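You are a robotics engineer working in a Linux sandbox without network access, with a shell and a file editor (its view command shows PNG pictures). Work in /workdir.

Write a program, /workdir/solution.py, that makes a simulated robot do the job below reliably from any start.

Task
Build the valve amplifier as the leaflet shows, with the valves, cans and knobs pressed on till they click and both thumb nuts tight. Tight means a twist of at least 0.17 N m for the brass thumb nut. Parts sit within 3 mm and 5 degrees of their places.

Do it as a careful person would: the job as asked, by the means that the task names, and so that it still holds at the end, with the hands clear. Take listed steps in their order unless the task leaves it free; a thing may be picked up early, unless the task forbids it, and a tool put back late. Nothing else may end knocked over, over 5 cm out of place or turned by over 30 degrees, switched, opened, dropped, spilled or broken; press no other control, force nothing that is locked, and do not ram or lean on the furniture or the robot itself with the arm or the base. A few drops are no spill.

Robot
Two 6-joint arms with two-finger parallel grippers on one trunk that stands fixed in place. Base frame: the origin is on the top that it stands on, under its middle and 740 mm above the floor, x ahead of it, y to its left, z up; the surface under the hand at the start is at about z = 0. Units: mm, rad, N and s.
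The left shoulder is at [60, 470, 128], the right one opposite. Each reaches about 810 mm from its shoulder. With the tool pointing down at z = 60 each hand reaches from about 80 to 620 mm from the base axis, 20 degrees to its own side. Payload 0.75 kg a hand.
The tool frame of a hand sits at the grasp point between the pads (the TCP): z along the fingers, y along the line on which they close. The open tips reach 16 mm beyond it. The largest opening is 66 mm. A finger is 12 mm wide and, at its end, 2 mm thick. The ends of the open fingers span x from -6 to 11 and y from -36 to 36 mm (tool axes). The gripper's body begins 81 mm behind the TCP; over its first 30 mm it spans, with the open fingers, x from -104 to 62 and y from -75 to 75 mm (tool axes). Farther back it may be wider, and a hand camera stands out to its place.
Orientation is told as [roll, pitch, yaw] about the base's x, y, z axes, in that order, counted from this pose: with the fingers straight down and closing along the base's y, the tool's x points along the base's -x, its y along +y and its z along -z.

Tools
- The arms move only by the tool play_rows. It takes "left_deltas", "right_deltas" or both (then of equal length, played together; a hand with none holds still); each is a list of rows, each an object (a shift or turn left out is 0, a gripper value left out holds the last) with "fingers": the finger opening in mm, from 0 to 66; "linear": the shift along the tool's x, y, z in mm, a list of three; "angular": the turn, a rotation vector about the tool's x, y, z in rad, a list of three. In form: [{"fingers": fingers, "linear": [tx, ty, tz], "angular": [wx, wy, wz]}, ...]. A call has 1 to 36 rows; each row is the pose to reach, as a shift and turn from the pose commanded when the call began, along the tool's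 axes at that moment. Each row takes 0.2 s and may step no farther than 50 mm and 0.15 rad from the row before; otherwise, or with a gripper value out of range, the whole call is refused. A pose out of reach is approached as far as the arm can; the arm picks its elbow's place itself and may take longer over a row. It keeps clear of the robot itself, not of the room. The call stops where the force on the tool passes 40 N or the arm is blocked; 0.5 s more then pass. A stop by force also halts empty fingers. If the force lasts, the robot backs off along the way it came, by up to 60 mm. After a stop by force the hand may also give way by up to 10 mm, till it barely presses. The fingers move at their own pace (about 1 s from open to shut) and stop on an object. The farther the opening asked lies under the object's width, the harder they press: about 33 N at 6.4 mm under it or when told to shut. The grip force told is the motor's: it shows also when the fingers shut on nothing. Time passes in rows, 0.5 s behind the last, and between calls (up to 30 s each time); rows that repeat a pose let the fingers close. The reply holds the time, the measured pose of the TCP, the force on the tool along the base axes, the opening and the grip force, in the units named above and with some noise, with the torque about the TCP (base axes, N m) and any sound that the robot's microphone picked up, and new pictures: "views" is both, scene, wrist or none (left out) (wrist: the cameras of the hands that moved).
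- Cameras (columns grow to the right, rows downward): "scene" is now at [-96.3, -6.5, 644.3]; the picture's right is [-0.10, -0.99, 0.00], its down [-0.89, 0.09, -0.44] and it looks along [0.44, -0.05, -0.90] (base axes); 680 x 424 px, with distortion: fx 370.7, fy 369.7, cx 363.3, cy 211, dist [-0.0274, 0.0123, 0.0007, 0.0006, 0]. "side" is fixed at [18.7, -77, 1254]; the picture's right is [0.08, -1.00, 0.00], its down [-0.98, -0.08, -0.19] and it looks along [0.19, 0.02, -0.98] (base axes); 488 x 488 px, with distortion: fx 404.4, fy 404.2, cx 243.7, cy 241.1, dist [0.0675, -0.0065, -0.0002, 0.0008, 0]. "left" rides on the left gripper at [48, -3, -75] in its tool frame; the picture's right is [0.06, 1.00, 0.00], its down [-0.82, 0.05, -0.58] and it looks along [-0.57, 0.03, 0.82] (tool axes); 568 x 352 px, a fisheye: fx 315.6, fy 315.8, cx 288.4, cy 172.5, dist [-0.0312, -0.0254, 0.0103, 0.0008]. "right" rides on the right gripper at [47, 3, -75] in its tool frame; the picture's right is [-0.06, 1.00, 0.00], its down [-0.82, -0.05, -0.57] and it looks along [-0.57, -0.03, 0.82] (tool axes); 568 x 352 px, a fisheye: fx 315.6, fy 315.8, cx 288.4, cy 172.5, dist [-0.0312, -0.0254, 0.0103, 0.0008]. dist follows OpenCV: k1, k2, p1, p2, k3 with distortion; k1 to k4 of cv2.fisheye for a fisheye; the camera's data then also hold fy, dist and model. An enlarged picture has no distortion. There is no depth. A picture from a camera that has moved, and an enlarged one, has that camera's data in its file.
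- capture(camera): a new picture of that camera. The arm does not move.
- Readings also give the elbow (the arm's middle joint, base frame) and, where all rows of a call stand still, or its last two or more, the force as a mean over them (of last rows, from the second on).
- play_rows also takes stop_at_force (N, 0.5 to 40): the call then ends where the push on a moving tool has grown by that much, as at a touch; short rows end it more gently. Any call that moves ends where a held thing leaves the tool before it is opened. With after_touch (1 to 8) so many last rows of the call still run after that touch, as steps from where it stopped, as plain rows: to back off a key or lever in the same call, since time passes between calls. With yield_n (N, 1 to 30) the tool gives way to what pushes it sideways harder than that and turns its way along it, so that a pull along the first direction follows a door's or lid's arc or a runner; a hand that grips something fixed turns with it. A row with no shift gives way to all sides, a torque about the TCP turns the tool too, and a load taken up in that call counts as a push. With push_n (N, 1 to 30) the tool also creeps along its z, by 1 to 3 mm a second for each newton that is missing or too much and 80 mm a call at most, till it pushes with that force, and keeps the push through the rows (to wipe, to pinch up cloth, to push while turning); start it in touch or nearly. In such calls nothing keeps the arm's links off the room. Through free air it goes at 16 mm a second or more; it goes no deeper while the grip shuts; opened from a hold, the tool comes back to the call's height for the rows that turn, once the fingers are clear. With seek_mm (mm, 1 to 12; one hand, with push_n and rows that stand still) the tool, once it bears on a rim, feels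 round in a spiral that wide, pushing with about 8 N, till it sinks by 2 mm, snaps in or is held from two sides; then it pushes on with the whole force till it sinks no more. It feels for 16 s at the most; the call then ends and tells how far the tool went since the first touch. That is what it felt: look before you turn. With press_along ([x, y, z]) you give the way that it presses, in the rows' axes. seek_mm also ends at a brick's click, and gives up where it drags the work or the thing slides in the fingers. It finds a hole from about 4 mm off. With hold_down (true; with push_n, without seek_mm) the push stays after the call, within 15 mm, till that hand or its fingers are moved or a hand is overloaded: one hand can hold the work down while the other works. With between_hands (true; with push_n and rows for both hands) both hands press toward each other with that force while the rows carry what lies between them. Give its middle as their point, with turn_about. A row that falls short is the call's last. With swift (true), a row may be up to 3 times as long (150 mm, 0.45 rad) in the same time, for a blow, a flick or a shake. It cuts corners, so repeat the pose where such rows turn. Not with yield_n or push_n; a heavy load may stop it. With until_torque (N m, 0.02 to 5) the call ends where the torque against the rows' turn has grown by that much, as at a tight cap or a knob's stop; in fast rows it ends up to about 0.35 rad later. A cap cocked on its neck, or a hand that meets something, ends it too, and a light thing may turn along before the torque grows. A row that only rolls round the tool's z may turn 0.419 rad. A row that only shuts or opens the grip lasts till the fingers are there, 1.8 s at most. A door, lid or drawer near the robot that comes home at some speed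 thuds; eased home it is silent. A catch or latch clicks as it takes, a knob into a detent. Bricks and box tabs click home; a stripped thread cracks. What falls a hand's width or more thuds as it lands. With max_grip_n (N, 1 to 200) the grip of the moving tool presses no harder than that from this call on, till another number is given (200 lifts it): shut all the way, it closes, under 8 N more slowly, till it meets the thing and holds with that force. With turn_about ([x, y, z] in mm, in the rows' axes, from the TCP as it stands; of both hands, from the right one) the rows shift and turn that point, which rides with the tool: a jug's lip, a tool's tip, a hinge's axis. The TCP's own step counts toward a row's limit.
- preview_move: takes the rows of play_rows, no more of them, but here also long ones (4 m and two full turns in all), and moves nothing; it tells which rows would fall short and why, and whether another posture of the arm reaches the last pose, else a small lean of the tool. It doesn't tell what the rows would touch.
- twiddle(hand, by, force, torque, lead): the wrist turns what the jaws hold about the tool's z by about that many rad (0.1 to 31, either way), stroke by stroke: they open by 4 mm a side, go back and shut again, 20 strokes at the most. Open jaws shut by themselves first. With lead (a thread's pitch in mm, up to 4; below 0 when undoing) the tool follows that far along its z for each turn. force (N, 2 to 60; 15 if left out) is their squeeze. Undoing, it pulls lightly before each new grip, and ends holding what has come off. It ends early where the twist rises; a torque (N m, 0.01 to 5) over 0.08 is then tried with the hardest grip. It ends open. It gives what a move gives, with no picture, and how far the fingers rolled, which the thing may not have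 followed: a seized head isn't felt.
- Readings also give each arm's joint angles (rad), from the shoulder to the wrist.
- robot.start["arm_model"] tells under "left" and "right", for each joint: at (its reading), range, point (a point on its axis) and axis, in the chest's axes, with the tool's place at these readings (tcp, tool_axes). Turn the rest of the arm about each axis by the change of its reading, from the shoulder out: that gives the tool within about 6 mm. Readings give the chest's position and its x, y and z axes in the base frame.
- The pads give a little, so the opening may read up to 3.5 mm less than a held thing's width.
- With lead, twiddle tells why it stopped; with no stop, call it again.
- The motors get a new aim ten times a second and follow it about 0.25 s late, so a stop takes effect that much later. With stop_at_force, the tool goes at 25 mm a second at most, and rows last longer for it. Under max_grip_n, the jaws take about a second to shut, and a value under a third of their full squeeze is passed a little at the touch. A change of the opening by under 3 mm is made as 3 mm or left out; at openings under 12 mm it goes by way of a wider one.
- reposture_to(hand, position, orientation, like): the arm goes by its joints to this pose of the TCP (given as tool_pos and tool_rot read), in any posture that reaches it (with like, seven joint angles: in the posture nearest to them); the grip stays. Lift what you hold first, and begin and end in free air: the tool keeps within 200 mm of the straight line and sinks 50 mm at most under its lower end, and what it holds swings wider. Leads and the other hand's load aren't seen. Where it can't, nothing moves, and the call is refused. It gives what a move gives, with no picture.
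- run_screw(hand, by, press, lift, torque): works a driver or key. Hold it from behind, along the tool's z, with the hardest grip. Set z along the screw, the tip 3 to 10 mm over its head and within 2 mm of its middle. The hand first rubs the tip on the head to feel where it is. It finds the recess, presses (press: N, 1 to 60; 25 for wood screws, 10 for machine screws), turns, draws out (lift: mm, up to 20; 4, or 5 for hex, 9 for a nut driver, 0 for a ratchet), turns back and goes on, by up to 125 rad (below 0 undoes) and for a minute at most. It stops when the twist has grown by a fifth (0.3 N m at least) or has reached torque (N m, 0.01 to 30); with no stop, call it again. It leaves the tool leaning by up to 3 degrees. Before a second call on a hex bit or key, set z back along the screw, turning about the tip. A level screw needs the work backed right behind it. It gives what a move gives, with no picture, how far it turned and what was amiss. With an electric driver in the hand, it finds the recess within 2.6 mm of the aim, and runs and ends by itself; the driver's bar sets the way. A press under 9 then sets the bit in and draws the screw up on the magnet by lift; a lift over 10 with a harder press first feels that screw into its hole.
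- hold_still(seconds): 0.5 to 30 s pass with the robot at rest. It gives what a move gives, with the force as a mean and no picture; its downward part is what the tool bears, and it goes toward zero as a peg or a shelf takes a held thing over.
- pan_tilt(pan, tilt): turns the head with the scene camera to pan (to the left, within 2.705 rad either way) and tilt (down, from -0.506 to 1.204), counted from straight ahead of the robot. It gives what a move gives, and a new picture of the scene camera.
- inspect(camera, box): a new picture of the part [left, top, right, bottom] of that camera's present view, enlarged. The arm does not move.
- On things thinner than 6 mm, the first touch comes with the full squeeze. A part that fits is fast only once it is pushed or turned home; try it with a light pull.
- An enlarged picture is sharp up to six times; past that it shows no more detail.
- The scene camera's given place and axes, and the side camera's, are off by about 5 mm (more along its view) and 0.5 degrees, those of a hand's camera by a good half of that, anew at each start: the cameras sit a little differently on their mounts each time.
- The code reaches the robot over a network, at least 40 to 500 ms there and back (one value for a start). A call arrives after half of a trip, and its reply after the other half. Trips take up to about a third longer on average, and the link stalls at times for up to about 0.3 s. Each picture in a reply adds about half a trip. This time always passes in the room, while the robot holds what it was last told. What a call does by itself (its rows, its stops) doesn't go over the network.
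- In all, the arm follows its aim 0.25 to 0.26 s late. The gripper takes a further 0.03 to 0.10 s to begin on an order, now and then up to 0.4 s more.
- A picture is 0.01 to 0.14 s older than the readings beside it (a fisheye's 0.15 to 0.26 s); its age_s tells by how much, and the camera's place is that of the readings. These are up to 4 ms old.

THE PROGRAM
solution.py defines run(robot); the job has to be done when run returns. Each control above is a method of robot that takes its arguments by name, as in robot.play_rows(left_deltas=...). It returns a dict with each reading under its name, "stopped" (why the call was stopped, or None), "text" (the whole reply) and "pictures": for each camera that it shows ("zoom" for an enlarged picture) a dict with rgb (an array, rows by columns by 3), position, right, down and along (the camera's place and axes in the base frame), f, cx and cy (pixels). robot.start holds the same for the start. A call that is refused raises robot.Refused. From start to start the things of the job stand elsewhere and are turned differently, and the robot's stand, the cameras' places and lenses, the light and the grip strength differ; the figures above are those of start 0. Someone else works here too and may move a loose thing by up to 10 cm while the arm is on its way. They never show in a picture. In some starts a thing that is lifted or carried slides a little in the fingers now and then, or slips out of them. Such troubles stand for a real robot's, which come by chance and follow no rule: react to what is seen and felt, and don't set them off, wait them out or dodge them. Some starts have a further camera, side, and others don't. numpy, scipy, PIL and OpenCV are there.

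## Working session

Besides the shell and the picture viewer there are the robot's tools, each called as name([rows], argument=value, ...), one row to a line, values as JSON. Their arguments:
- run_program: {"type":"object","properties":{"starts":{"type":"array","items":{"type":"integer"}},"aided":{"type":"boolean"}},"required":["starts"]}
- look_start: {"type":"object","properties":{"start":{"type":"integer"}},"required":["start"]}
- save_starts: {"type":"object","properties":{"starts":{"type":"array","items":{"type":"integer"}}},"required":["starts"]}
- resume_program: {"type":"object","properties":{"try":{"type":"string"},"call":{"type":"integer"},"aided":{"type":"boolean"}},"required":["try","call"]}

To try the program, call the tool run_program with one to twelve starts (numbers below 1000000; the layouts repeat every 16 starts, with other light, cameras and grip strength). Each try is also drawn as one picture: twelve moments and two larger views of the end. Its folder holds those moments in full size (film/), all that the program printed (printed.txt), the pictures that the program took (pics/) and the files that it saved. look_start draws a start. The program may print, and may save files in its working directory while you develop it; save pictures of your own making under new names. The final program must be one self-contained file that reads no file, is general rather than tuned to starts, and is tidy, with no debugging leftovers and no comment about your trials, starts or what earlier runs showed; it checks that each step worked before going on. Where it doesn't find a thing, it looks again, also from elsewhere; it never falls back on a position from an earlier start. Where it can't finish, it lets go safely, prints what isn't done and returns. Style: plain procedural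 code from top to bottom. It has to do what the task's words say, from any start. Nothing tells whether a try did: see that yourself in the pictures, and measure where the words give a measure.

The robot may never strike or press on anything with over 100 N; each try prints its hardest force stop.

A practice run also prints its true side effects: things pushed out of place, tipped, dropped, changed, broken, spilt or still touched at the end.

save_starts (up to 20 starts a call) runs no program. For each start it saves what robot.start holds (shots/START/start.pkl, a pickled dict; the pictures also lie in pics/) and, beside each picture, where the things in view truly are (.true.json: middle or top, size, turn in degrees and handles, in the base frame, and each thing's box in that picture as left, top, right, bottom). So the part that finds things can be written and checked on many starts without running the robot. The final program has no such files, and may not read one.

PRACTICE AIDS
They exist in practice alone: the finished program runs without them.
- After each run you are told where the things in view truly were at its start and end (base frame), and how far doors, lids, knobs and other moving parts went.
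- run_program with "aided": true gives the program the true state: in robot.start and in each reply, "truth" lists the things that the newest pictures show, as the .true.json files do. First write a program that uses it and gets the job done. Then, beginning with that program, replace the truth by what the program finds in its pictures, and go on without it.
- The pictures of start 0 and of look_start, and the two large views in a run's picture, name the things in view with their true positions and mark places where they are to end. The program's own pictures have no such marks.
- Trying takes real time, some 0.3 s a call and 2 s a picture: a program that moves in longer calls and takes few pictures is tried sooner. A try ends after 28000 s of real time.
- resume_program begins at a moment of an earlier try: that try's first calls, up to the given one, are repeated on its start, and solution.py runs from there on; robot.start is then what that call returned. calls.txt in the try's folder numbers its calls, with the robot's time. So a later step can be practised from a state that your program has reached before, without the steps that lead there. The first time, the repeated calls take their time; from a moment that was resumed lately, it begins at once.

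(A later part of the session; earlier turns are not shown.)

```bash
cd /workdir; cat src/48_world.py src/55_find.py
```

```text
# ---------------------------------------------------------------- what is in the way

def solid(pose, half, low, high, rounding=0.0, margin=False):
    """An upright box in a frame, its corners rounded; fully rounded it is a cylinder.

    A margin is free air that only the fingers may enter, to grip."""
    return Record(inverse=inverse(pose @ shift(z=(low + high) / 2)), rounding=rounding, margin=margin,
                  half=np.append(np.broadcast_to(half, 2), (high - low) / 2))


def from_corner(a, b):
    """The distance from a corner for these gaps to its two sides; below zero inside it."""
    return np.hypot(np.maximum(a, 0), np.maximum(b, 0)) + np.minimum(np.maximum(a, b), 0)


def distance(points, solids, beyond=60.0):
    """From each point to the nearest solid, below zero inside it, and `beyond` at the most."""
    nearest = np.full(points.size // 3, beyond, np.float32)
    columns = np.array([*points.reshape(-1, 3).T, np.ones_like(nearest)], np.float32)
    for thing in solids:
        gaps = abs(np.float32(thing.inverse[:3]) @ columns) - np.float32(thing.half[:, None])
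        near = np.flatnonzero(gaps.max(0) < nearest)
        x, y, z = gaps[:, near]
        sideways = from_corner(x + thing.rounding, y + thing.rounding) - thing.rounding
        nearest[near] = np.minimum(nearest[near], from_corner(sideways, z))
    return nearest.reshape(points.shape[:-1])


def without_margins(solids):
    return [thing for thing in solids if not thing.margin]


def part_solid(kind, pose):
    return solid(pose, kind.half, 0, kind.height, kind.half[0] if kind.is_round else 0)


def post_solids():
    return [solid(np.eye(4), 58, 0, 50, 58), solid(shift(-10), 42, 0, 700, 42)]


def fixed_solids():
    """The chassis, the robot's post and the feet of its arms."""
    solids = [solid(S.chassis, CHASSIS_HALF, 0, PLATE_Z + 2), *post_solids()]
    for hand in (LEFT, RIGHT):
        foot = shift(*SHOULDER[hand][:2])
        solids += [solid(foot, 110, 0, 72, 110), solid(foot, 65, 0, 170, 65)]
    return solids


def room_solids():
    """The wall behind the table, the neighbours' work on both sides, and the leaflet."""
    solids = [solid(shift(835), (100, 2000), 0, 2000), solid(shift(700, 640), (180, 200), 0, 250),
              solid(shift(700, -880), (180, 200), 0, 250)]
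    if S.leaflet is not None:  # it tips at a touch, so nothing goes under its sheet, and it gets a wide berth
        solids += [solid(S.leaflet @ shift(70), (70, LEAFLET_HALF), 0, LEAFLET_SLANT),
                   solid(S.leaflet @ shift(70), (70 + 15, LEAFLET_HALF + 15), 50, LEAFLET_SLANT + 15, margin=True)]
    return solids


def chassis_solids():
    """What stands on the chassis."""
    solids = [solid(S.chassis @ shift(x, y), 17, 0, SOCKET_Z, 17) for x, y, _ in SOCKETS]
    solids += [solid(S.chassis @ shift(x, FRONT_ROW), 3, 0, STUD_TOP, 3) for x in (-143, 143)]
    solids += [solid(S.chassis @ shift(x, -72), 4, 0, SHAFT_TOP, 4) for x in (-50, 50)]
    return solids + [part_solid(kind, S.chassis @ seat) for kind, seat in S.fitted]


def obstacles(leave_out=None):
    """All that is known to be in the way; before the survey, anything may stand anywhere on the table."""
    if not S.loose and not S.fitted:
        return [*post_solids(), solid(shift(400), (400, 900), 0, 120), solid(shift(700), (110, 900), 0, 250)]
    loose = [part_solid(part.kind, part.pose) for part in S.loose if part is not leave_out]
    return fixed_solids() + room_solids() + chassis_solids() + loose


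# The gripper's rail, its camera and the bracket behind, as middles and half sizes in the tool frame.
HAND_BOXES = (((1, 0, -89), (22, 75, 12)), ((49, 0, -87), (13, 22, 13)), ((-79, 0, -118), (25, 25, 22)),
              ((-20, 0, -120), (60, 30, 22)))
BODY = np.concatenate([middle + half * (2 * np.array(list(np.ndindex(3, 1 + steps, 2))) / (2, steps, 1) - 1)
                       for middle, half in HAND_BOXES for steps in [half[1] // 11]])
WRIST, WRIST_RADIUS = np.array([(0, 0, -150), (0, 0, -200)]), 48
TIP = 16.0


def finger_points(width, rises=(0, 4, 9, 15, 22, 30, 40, 52, 65, 78, 92)):
    """Points on each of the two fingers, at these distances from their tips."""
    sections = [(min(6 + 0.3 * rise, 27), min(2 + 0.37 * rise, 26), TIP - rise) for rise in rises]
    return np.array([[(across * half, side * (width / 2 + out * thick), z)
                      for half, thick, z in sections for across in (-1, 0, 1) for out in (0, 1)] for side in (-1, 1)])


def part_points(kind):
    if kind.is_round:
        rim = disc(kind.half[0], 0)[::4]
    else:
        rim = grid(-kind.half, kind.half, kind.half / (kind.half // 20 + 1)).reshape(-1, 3)
    return np.concatenate([rim + (0, 0, z) for z in np.linspace(0, kind.height, kind.height // 20 + 2)])


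def hand_hulls(camera):
    """The convex pieces of the hands that may hide things from a camera."""
    hulls = []
    for hand in (LEFT, RIGHT) if camera == SCENE else (camera,):
        boxes = [cube(middle, half) for middle, half in HAND_BOXES if camera == SCENE]
        hulls += [apply(tool_now(hand), points) for points in (*finger_points(opening(hand), (0, 60)), *boxes)]
    return hulls


def hand_solids(tool, width):
    sections = [(6 + 0.3 * rise, 2 + 0.37 * rise, TIP - rise) for rise in (16, 32, 48, 64, 80)]
    fingers = [solid(tool @ shift(y=side * (width / 2 + thick / 2)), (half, thick / 2), z, z + 16)
               for side in (-1, 1) for half, thick, z in sections]
    boxes = [solid(tool @ shift(*middle), half[:2], -half[2], half[2]) for middle, half in HAND_BOXES]
    return fingers + boxes + [solid(tool, WRIST_RADIUS, -250, -110, WRIST_RADIUS)]


def other_hand(hand):
    other = other_than(hand)
    held, tool = S.arms[other].held, tool_now(other)
    return hand_solids(tool, opening(other)) + ([part_solid(held.kind, tool @ held.pose)] if held else [])


def room_for_hand(tools, width, solids):
    """How near the hand comes to these solids at each tool pose; its body has to keep farther off."""
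    fingers, body, wrist = (apply(tools, points) for points in (finger_points(width).reshape(-1, 3), BODY, WRIST))
    return np.minimum.reduce([distance(fingers, without_margins(solids)).min(-1),
                              np.minimum(distance(body, solids), body[..., 2] - 20).min(-1) - 6,
                              np.minimum(distance(wrist, solids, 120.0), wrist[..., 2] - 20).min(-1) - WRIST_RADIUS])


def room_on_the_way(hand, tools, solids):
    """Like room_for_hand, with what the hand carries, and keeping above things that may have been moved."""
    held = S.arms[hand].held
    points = finger_points(opening(hand), (0,)).reshape(-1, 3)
    if held:
        points = np.concatenate([points, apply(held.pose, part_points(held.kind))])
    points = apply(tools, points)
    room_below = np.minimum(distance(points, solids), points[..., 2] - 42).min(-1)
    return np.minimum(room_for_hand(tools, opening(hand), solids), room_below)


def raised(hand, motors, level, swing):
    """These motor angles with the tool brought up to a level: straight up, or by swinging the shoulder."""
    tool = tool_pose(hand, motors)
    rise = max(level - tool[2, 3], 0)
    straight = motors_for(hand, shift(z=rise) @ tool)
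    if not swing and joint_room(straight) > 0:
        return straight
    wrist = links(hand, motors)[1][:3, 3] - SHOULDER[hand]
    return motors - min(rise / length(wrist), max(np.arctan2(length(wrist[:2]), wrist[2]) - 0.4, 0)) * np.eye(6)[1]


def ways_between(hand, here, goal):
    """Lists of postures from one to another, the plainest first, each with what it costs in mm of room."""
    yield [here, here, goal, goal], 0.0
    for level, swing in itertools.product(range(90, 370, 25), (False, True)):
        yield [here, raised(hand, here, level, swing), raised(hand, goal, level, swing), goal], 0.03 * level
    random = np.random.default_rng(S.attempts)
    for level in random.uniform(90, 300, 120):
        up, down = raised(hand, here, level, False), raised(hand, goal, level, False)
        aside = np.clip(up + random.uniform(0, 1, 6) * (down - up) + random.normal(0, 0.25, 6), LOWEST, HIGHEST)
        yield [here, up, aside, down, goal], 14.0


def travel(hand, goal, **options):
    """Go to these motor angles on the plainest way that keeps clear of everything known."""
    if joint_room(goal) < -0.15:
        raise Trouble("the place is out of reach")
    if abs(S.arms[hand].lag - USUAL_LAG).max() > 0.02:  # too much for friction: the robot may have changed a command
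        S.arms[hand].lag, S.arms[hand].aim_known = USUAL_LAG, False
    reset_aim(hand)
    here, solids = S.arms[hand].goal, obstacles() + other_hand(hand)
    ends = room_on_the_way(hand, tool_pose(hand, np.array([here, goal])), solids)
    best = Record(cost=np.inf)
    for way, cost in ways_between(hand, here, goal):
        if best.cost <= cost:
            break
        tools = tool_pose(hand, np.concatenate([np.linspace(a, b, 14) for a, b in zip(way, way[1:])]))
        room = room_on_the_way(hand, tools, solids)
        from_ends = length(tools[:, :3, 3] - tools[[0, -1], None, :3, 3])
        wanted = np.minimum((ends[:, None] + 0.3 * from_ends).min(0), 30) - 2
        touch = max((np.minimum(wanted - 20, 0) - room).max(), 0)
        cost += max((wanted - room).max(), 0) + 5 * touch
        if cost < best.cost:
            best = Record(cost=cost, touch=touch, waypoints=way[1:])
    note("  travel", hand, tool_pose(hand, goal)[:3, 3], "cost", best.cost, "touch", best.touch, len(best.waypoints), ends)  # dev
    if best.touch > 0 or ends[1] < -8:
        raise Trouble("there is no clear way for the hand")
    if not follow(hand, [*best.waypoints, goal], 30.0 if S.arms[hand].held else 45.0, **options):
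        raise Trouble("the hand was stopped on its way")


def park(hand):
    if abs(S.arms[hand].goal - PARKED).max() > 0.01:
        travel(hand, PARKED)


def approach(hand, pose, **options):
    """Travel to a pose in free air and settle there."""
    travel(hand, motors_for(hand, pose) - RUN_UP, **options)
    settle(hand, pose)


# ---------------------------------------------------------------- finding the parts

LEAFLET = [piece(cube((0, 0, LEAFLET_SLANT / 2), (0, LEAFLET_HALF, LEAFLET_SLANT / 2)), PAPER)]
TABLE_LOW, TABLE_HIGH = np.array([-50, -620]), np.array([720, 440])
ANY_FACE, ANY_TILT = np.linspace(0, np.pi, 3), np.linspace(0, np.pi, 13)
WIDE_OPEN = 66.0
SHEEN = "the sheen of a metal rod"


def colours_at(view, points):
    pixels = np.float32(project(view, points))
    return np.float32(cv2.remap(view.rgb, pixels[..., 0], pixels[..., 1], cv2.INTER_LINEAR) / S.white[view.camera])


def lowest(kind, poses):
    return apply(poses, kind.corners)[..., 2].min(-1)


def middle_of(kind, pose):
    return apply(pose, (0, 0, kind.height / 2))


def body_height(kind):
    """How far up a part the middle of its main piece is."""
    heights = kind.shape[0].points[:, 2]
    return (heights.min() + heights.max()) / 2


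def attitudes(kind, tilts):
    """Poses of a part at these angles from upright, each resting at height zero with its mark over the origin."""
    poses = []
    for tilt in tilts[tilts < kind.most_tilt + 0.01]:
        headings = max(round(36 * np.sin(tilt)), 1) if kind.is_round else 120 if kind is GUARD else 28
        for spin in (0, np.pi / 2) if kind is TRANSFORMER and np.sin(tilt) > 0.01 else (0,):
            poses += list(turn(Z, around(headings)) @ turn(Y, tilt) @ turn(Z, spin))
    poses = np.array(poses)
    return shift(*-apply(poses, kind.mark).T[:2], -lowest(kind, poses)) @ poses


def outside_chassis(point):
    return (abs(apply(inverse(S.chassis), point)[:2]) - CHASSIS_HALF).max()


def on_chassis(part):
    return outside_chassis(middle_of(part.kind, part.pose)) < 0


def levels_near(point, step):
    """The heights at which a fallen part may have come to rest here."""
    outside = outside_chassis(point)
    return np.arange(PLATE_Z if outside < -25 else 0, 135 if outside < 25 else 35, step)


def patches(views, box, detail):
    return [p for p in (patch(view, box, detail) for view in views) if p]


def streaks_in(view, pose, radius, heights):
    """From 0 to 1: how much of this piece of a lying part is streaked along its axis, as by pins or by a sheen."""
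    points = np.concatenate([disc(share * radius, z) for share in (0.3, 0.65, 1) for z in heights])
    along = np.diff(project(view, apply(pose, [(0, 0, 0), (0, 0, 10)])), axis=0)[0]
    across = round((heading(along) / np.pi + 0.5) * DIRECTIONS) % DIRECTIONS
    return view.edges[across][nearest_pixel(view.tint, project(view, apply(pose, points)))].mean()


def fit_resting(views, kind, pose):
    """The part at rest that these views show near a pose; one view cannot tell its height or slope.

    Its score tells how clear its edges are, its evidence also how many of them there are."""
    middle, free = middle_of(kind, pose), 0.1 if len(views) == 1 else 1.0
    slope = (0.01 if abs(pose[2, 2]) > 0.999 else 0.2) * free
    close = patches(views, apply(pose, cube((0, 0, kind.height / 2), (*kind.half + 20, kind.height / 2 + 20))), 4.0)
    fitted, scores = refine(close, kind.shape, pose, shift(*middle), (10, 10, 5 * free ** 2, slope, slope, 0.3))
    if kind.is_round:
        fitted = fitted @ turn(Z, -to_vector(inverse(pose) @ fitted)[5])
    lying = abs(fitted[2, 2]) < 0.85
    if kind is SPACER and lying:  # only its sheen tells it from other grey things
        sheen = sum(streaks_in(view, fitted, 6.5, range(6, 47, 5)) for view in close) / len(views)
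        scores = scores * np.interp(sheen, (0.1, 0.5), (0.3, 1.2))
    if kind in (RECTIFIER, POWER_VALVE, INPUT_VALVE) and lying:  # glass hardly shows against the table
        scores = scores * 1.25
    pins = sum(streaks_in(view, fitted, 6, (4, 7, 10)) for view in close) if kind.plugs_in and lying else 0.0
    evidence = (scores - 0.2) @ [outline(view, kind.shape, fitted).weights.sum() for view in close]
    sunk = max(-2 - lowest(kind, fitted), 0)
    return Record(kind=kind, pose=fitted, score=scores.sum() / len(views), evidence=evidence - 8 * sunk, pins=pins)


def look_alikes(kind, pose):
    """The other poses in which a part's body fills much the same space."""
    middle = shift(z=body_height(kind))
    turns = [frame(axes, 0) for axes in Rotation.create_group("O").as_matrix()] if kind is TRANSFORMER else [DOWN]
    turns = [other for other in turns if other[1, :3].sum() > 0 and kind.most_tilt == np.pi]
    return [pose @ middle @ other @ inverse(middle) for other in turns]


def guesses(views, kind, mark_at, reach, tilts, levels):
    """Roughly fitting poses, with their scores, of a part whose mark the first view shows within reach of a point."""
    pixel, size = project(views[0], mark_at), length(kind.corners - kind.mark).max() + reach + 6
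    ends = on_level(views[0], pixel, min(levels)), on_level(views[0], pixel, max(levels) + kind.height)
    wide = patches(views, np.concatenate([cube(end, (size, size, 0)) for end in ends]), 1.3)
    offsets = grid((-reach, -reach), (reach, reach), 2.0 if reach < 20 else 2.5).reshape(-1, 3)
    tried = []
    for rest in attitudes(kind, tilts) if wide else ():
        height = apply(rest, kind.mark)[2]
        centres = np.array([on_level(views[0], pixel, level + height) for level in levels]) - (0, 0, height)
        shifts = (centres[:, None] + offsets).reshape(-1, 3)
        centre = centres.mean(0)
        scores = sum(rough_scores(view, kind.shape, shift(*centre) @ rest, shifts - centre) for view in wide)
        tried.append((scores.max(), shift(*shifts[scores.argmax()]) @ rest))
    return sorted(tried, key=lambda t: -t[0])


def signs(view, sign, size, z):
    """The points at height z where a colour, a set of rings or a rod's sheen shows best."""
    points = grid(TABLE_LOW, TABLE_HIGH, 1.0, z)
    rgb = cv2.GaussianBlur(colours_at(view, points), (0, 0), 0.8)
    along_x, along_y = np.gradient(rgb.mean(-1))

    def edges(c, s):
        edge = np.maximum(abs(along_x * c + along_y * s) - abs(along_y * c - along_x * s) - 0.002, 0)
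        return edge / (edge + 0.01)

    ways = circle(1, 0, around(24))[:, :2].astype(np.float32)
    if isinstance(sign, tuple):
        votes = sum(np.roll(edges(c, s), (-round(radius * c), -round(radius * s)), (0, 1))
                    for c, s in ways for radius in sign)
        votes = votes / (24 * len(sign))
    elif sign == SHEEN:
        x, y = np.mgrid[-24:25, -24:25]
        rods = [np.float32((abs(x * c + y * s) < 7) & (abs(y * c - x * s) < 23)) for c, s in ways[:12]]
        grey = likeness(tint_of(rgb), GREY)
        votes = np.max([cv2.filter2D(edges(*way) * grey, -1, rod / rod.sum()) for way, rod in zip(ways, rods)], 0)
    else:
        votes = cv2.GaussianBlur(likeness(tint_of(rgb), sign) * rgb.any(-1), (0, 0), 0.4 * size)
    peaks = (votes == ndimage.maximum_filter(votes, 19)) & (votes > 0.15)
    return points[peaks][np.argsort(-votes[peaks])]


def behind_fixtures(view, points):
    """Which of these points are seen on a fitted part, the leaflet or the robot rather than on the table."""
    pixels = project(view, points)
    hidden = distance(on_level(view, pixels, PLATE_Z), fixed_solids()) < -4
    covers = [apply(S.chassis @ seat, part_points(kind)) for kind, seat in S.fitted]
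    for cover in covers + ([] if S.leaflet is None else [apply(S.leaflet, LEAFLET[0].points)]):
        hidden |= within(pixels, silhouette(view, cover), 4.0)
    return hidden


def overlap(view, a, b):
    """Whether two finds are seen in much the same place."""
    return any(within(project(view, apply(p.pose, [p.kind.mark, (0, 0, p.kind.height / 2)])),
                      silhouette(view, apply(q.pose, part_points(q.kind))), 3.0).any() for p, q in ((a, b), (b, a)))


def distinct(view, parts):
    """These finds, the best first, without those that repeat a better one."""
    kept = []
    for part in sorted(parts, key=lambda p: -p.score):
        if not any(overlap(view, part, other) for other in kept):
            kept.append(part)
    return kept


def is_free(kind, pose):
    """Whether a part could be here, going by what has been fitted."""
    fitted = [part_solid(other, S.chassis @ seat) for other, seat in S.fitted
              if not (other.plugs_in and kind in (SHIELD, GUARD))]
    return distance(middle_of(kind, pose)[None], fitted)[0] > 0


def finds(view, kind, rough):
    """The parts that these rough guesses turn out to be. Places where a closer look showed none count for less."""
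    rough = [pose for _, pose in sorted(rough, key=lambda g: -g[0]) if is_free(kind, pose)]
    parts = [fit_resting([view], kind, pose) for pose in rough[:20]]
    for part in parts:
        middle = middle_of(kind, part.pose)
        part.score -= 0.08 * sum(length((middle - place)[:2]) < 25 for name, place in S.mistaken if name == kind.name)
    return distinct(view, [part for part in parts if part.score > 0.25])


def usual_marks(view, kind, level):
    """Where the marks of parts may be that stand or lie at this level in their usual way."""
    height = kind.height if isinstance(kind.sign, tuple) else kind.mark[2]
    return signs(view, kind.sign, kind.half.min(), level + height) + (0, 0, kind.mark[2] - height)


def detect(view, kind):
    """The parts of a kind that stand or lie on the table in their usual way."""
    level = GUARD_REST_Z if kind is GUARD else 0.0
    tilts = ANY_FACE[:2 if kind.plugs_in or kind is SHIELD else 1]
    reach = 4 if isinstance(kind.sign, tuple) else 2 * round(0.35 * kind.half.max()) + 4
    marks = usual_marks(view, kind, level)
    marks = marks[~behind_fixtures(view, marks)][:18]
    return finds(view, kind, [guess for at in marks for guess in guesses([view], kind, at, reach, tilts, [level])[:3]])


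def detect_fallen(view, kind, spot):
    """The parts of a kind round a spot, whichever way they lie and on whatever."""
    sign = SHEEN if kind is SPACER else kind.shape[0].colour
    marks = [] if kind is GUARD else list(signs(view, sign, kind.half.min(), spot[2] + 15)[:10])
    if isinstance(kind.sign, tuple):
        marks += list(usual_marks(view, kind, spot[2])[:3])
    rough = [guess for at in marks for guess in guesses([view], kind, at, 20, ANY_TILT, levels_near(at, 28))[:4]]
    return finds(view, kind, rough)


def find_leaflet(view):
    """The frame of the leaflet's foot, with z running up the sheet; None where none is seen."""
    wide = patch(view, cube((600, -100, 100), (180, 480, 100)), 0.45)
    offsets = grid((-100, -48), (100, 48), 4.0).reshape(-1, 3)
    tried = []
    for y, yaw in itertools.product(range(-300, 200, 100), np.arange(-0.15, 0.16, 0.025)):
        pose = shift(540, y) @ turn(Z, yaw) @ turn(Y, LEAFLET_LEAN)
        scores = rough_scores(wide, LEAFLET, pose, offsets)
        tried.append((scores.max(), shift(*offsets[scores.argmax()]) @ pose))
    score, pose = max(tried, key=lambda t: t[0])
    note("leaflet", score, pose[:2, 3], heading(pose[:2, 0]))  # dev
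    return pose if score > 0.3 else None


def known(kind):
    return [part for part in S.loose if part.kind is kind]


def still_to_fit(kind):
    return sum(other is kind for other, _ in STEPS[len(S.fitted):])


def forget(part):
    S.loose = [other for other in S.loose if other is not part]


def survey():
    """Look over the whole table for the loose parts; those that the head cannot see well are kept as they were."""
    for hand in (LEFT, RIGHT):
        park(hand)
    follow_chassis()
    view = panorama(WORK_AREA)
    S.table_tint = np.median(tint_of(colours_at(view, grid((100, -500), (520, 330), 10))), (0, 1))
    if S.leaflet is None:
        S.leaflet = find_leaflet(view)
    S.loose = [part for part in S.loose
               if on_chassis(part) or behind_fixtures(view, apply(part.pose, part_points(part.kind))).any()]
    for kind in KINDS:
        missing = still_to_fit(kind) - len(known(kind))
        if missing > 0:
            new = [part for part in detect(view, kind) if not any(overlap(view, part, old) for old in known(kind))]
            S.loose += new[:missing]
    note("survey", [(p.kind.name[:9], middle_of(p.kind, p.pose).round().astype(int).tolist(), round(float(p.score), 2)) for p in S.loose])  # dev


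def viewpoint(hand, point, slant, far, solids, across=(0, 0, 0)):
    """Motor angles from which the hand's camera sees a point at about this slant, best from across a direction."""
    random, tries = np.random.default_rng(S.attempts), 2500
    slants = abs(slant + random.normal(0, 0.25, tries))
    cameras = (shift(*point) @ turn(Z, random.uniform(-np.pi, np.pi, tries)) @ turn(Y, slants) @ shift(z=far) @ DOWN
               @ turn(Z, random.uniform(-np.pi, np.pi, tries)))
    tools = cameras @ turn(X, -0.17) @ inverse(S.arms[hand].mount)
    motors = motors_for(hand, tools)
    usable = joint_room(motors) > 0.03
    ways, tools, motors = -cameras[usable, :3, 2], tools[usable], motors[usable]
    sight = distance(point + ways[:, None] * np.arange(21, far, 12.0)[:, None], solids).min(-1)
    room = room_for_hand(tools, WIDE_OPEN, solids)
    cost = (1.5 * abs(slants[usable] - slant) + 0.5 * abs(ways @ across) + 0.05 * abs(motors - S.arms[hand].goal).sum(1)
            + 0.03 * np.maximum(18 - sight, 0) + 0.01 * np.maximum(160 - stretch(hand, motors), 0))
    if not (room > 22).any():
        raise Trouble(f"the {hand} hand has no room to look at the place")
    return motors[np.where(room > 22, cost, np.inf).argmin()]


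def look_from(hand, motors):
    park(other_than(hand))
    travel(hand, motors, fingers=WIDE_OPEN)
    set_fingers(hand, WIDE_OPEN)


def look_at_part(camera, kind, pose, margin=22):
    points = apply(pose, part_points(kind))
    return look(camera, np.concatenate([points + step for step in cube((0, 0, 0), (margin, margin, 0))[::2]]))


def examine(hand, part):
    """Look at a loose part from above and from the side, and bring its pose up to date; where it is gone, forget it."""
    kind, middle, views = part.kind, middle_of(part.kind, part.pose), []
    axis = part.pose[:3, 2] * (1, 1, 0)
    across = np.cross(axis, UP) if kind in (KNOB, NUT) else axis  # only their faces tell which way round these two lie
    for slant in (0, 0.7):
        look_from(hand, viewpoint(hand, middle, slant, 190 + 0.8 * kind.half.max(), obstacles(part), across))
        views.append(look_at_part(hand, kind, part.pose, 35))
    fits, mark = [fit_resting(views, kind, part.pose)], apply(part.pose, kind.mark)
    as_thought = (14, ANY_FACE, [max(lowest(kind, part.pose), 0)], 4)
    any_way = (20, ANY_TILT, levels_near(middle, 11), 12)
    for reach, tilts, levels, count in (as_thought, any_way):
        fits += [fit_resting(views, kind, pose) for _, pose in guesses(views, kind, mark, reach, tilts, levels)[:count]]
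        best = max(fits, key=lambda fit: (is_free(kind, fit.pose), fit.evidence))
        if best.score > 0.42:
            break
    for _ in range(2):
        fits = [best] + [fit_resting(views, kind, pose) for pose in [best.pose] + look_alikes(kind, best.pose)]
        best = max(fits, key=lambda fit: fit.evidence + 15 * fit.pins)
    note("examined", kind.name, best.score, best.evidence, len(fits), middle_of(kind, best.pose), middle_of(kind, best.pose) - middle, best.pose[:3, 2]); seen("examine", views, kind, best.pose)  # dev
    if best.score < 0.3 or not is_free(kind, best.pose):
        forget(part)
        S.mistaken.append((kind.name, middle))
        raise Trouble(f"the {kind.name} is not where it was thought to be")
    part.pose, part.score = best.pose, best.score
    return views


def nearer_hand(point):
    return LEFT if point[1] > -30 else RIGHT


def confirm(part):
    """Examine a part with the nearer hand, or else the other one. Tells whether it is there."""
    nearer = nearer_hand(part.pose[:3, 3])
    for hand in (nearer, other_than(nearer)):
        if any(other is part for other in S.loose):
            with contextlib.suppress(Trouble):
                return bool(examine(hand, part))
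    return False


def search(kind):
    """Look for one more part with the hands' cameras: first round where it was lost, then all over the table."""
    spots = np.concatenate([S.lost_at[None] * (1, 1, 0), grid((-40, -560), (660, 420), 140).reshape(-1, 3)])
    away = length((spots - S.lost_at)[:, :2])
    for slant, index in sorted(itertools.product((0, 0.5), range(len(spots))), key=lambda v: away[v[1]] + 400 * v[0]):
        spot = spots[index] + (0, 0, levels_near(spots[index], 28)[0])
        hand = nearer_hand(spot)
        if away[index] > SEARCH_LIMIT[0] - 400 * slant: break  # dev
        with contextlib.suppress(Trouble):
            look_from(hand, viewpoint(hand, spot, slant, 330, obstacles()))
            view = look(hand, cube(spot, (105, 105, 0)))
            parts = detect_fallen(view, kind, spot)
            note("search", spot, slant, [(middle_of(kind, p.pose).round().tolist(), round(float(p.score), 2)) for p in parts]); seen("search", [view], kind, parts[0].pose if parts else shift(*spot))  # dev
            for part in [part for part in parts if not any(overlap(view, part, other) for other in known(kind))][:2]:
                S.loose.append(part)
                if confirm(part):
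                    return
                forget(part)
    raise Hopeless(f"the {kind.name} was not found anywhere")


def find_again(kind):
    """Make sure where all loose parts of a kind are."""
    survey()
    for part in known(kind):
        confirm(part)
    while len(known(kind)) < still_to_fit(kind):
        search(kind)
```

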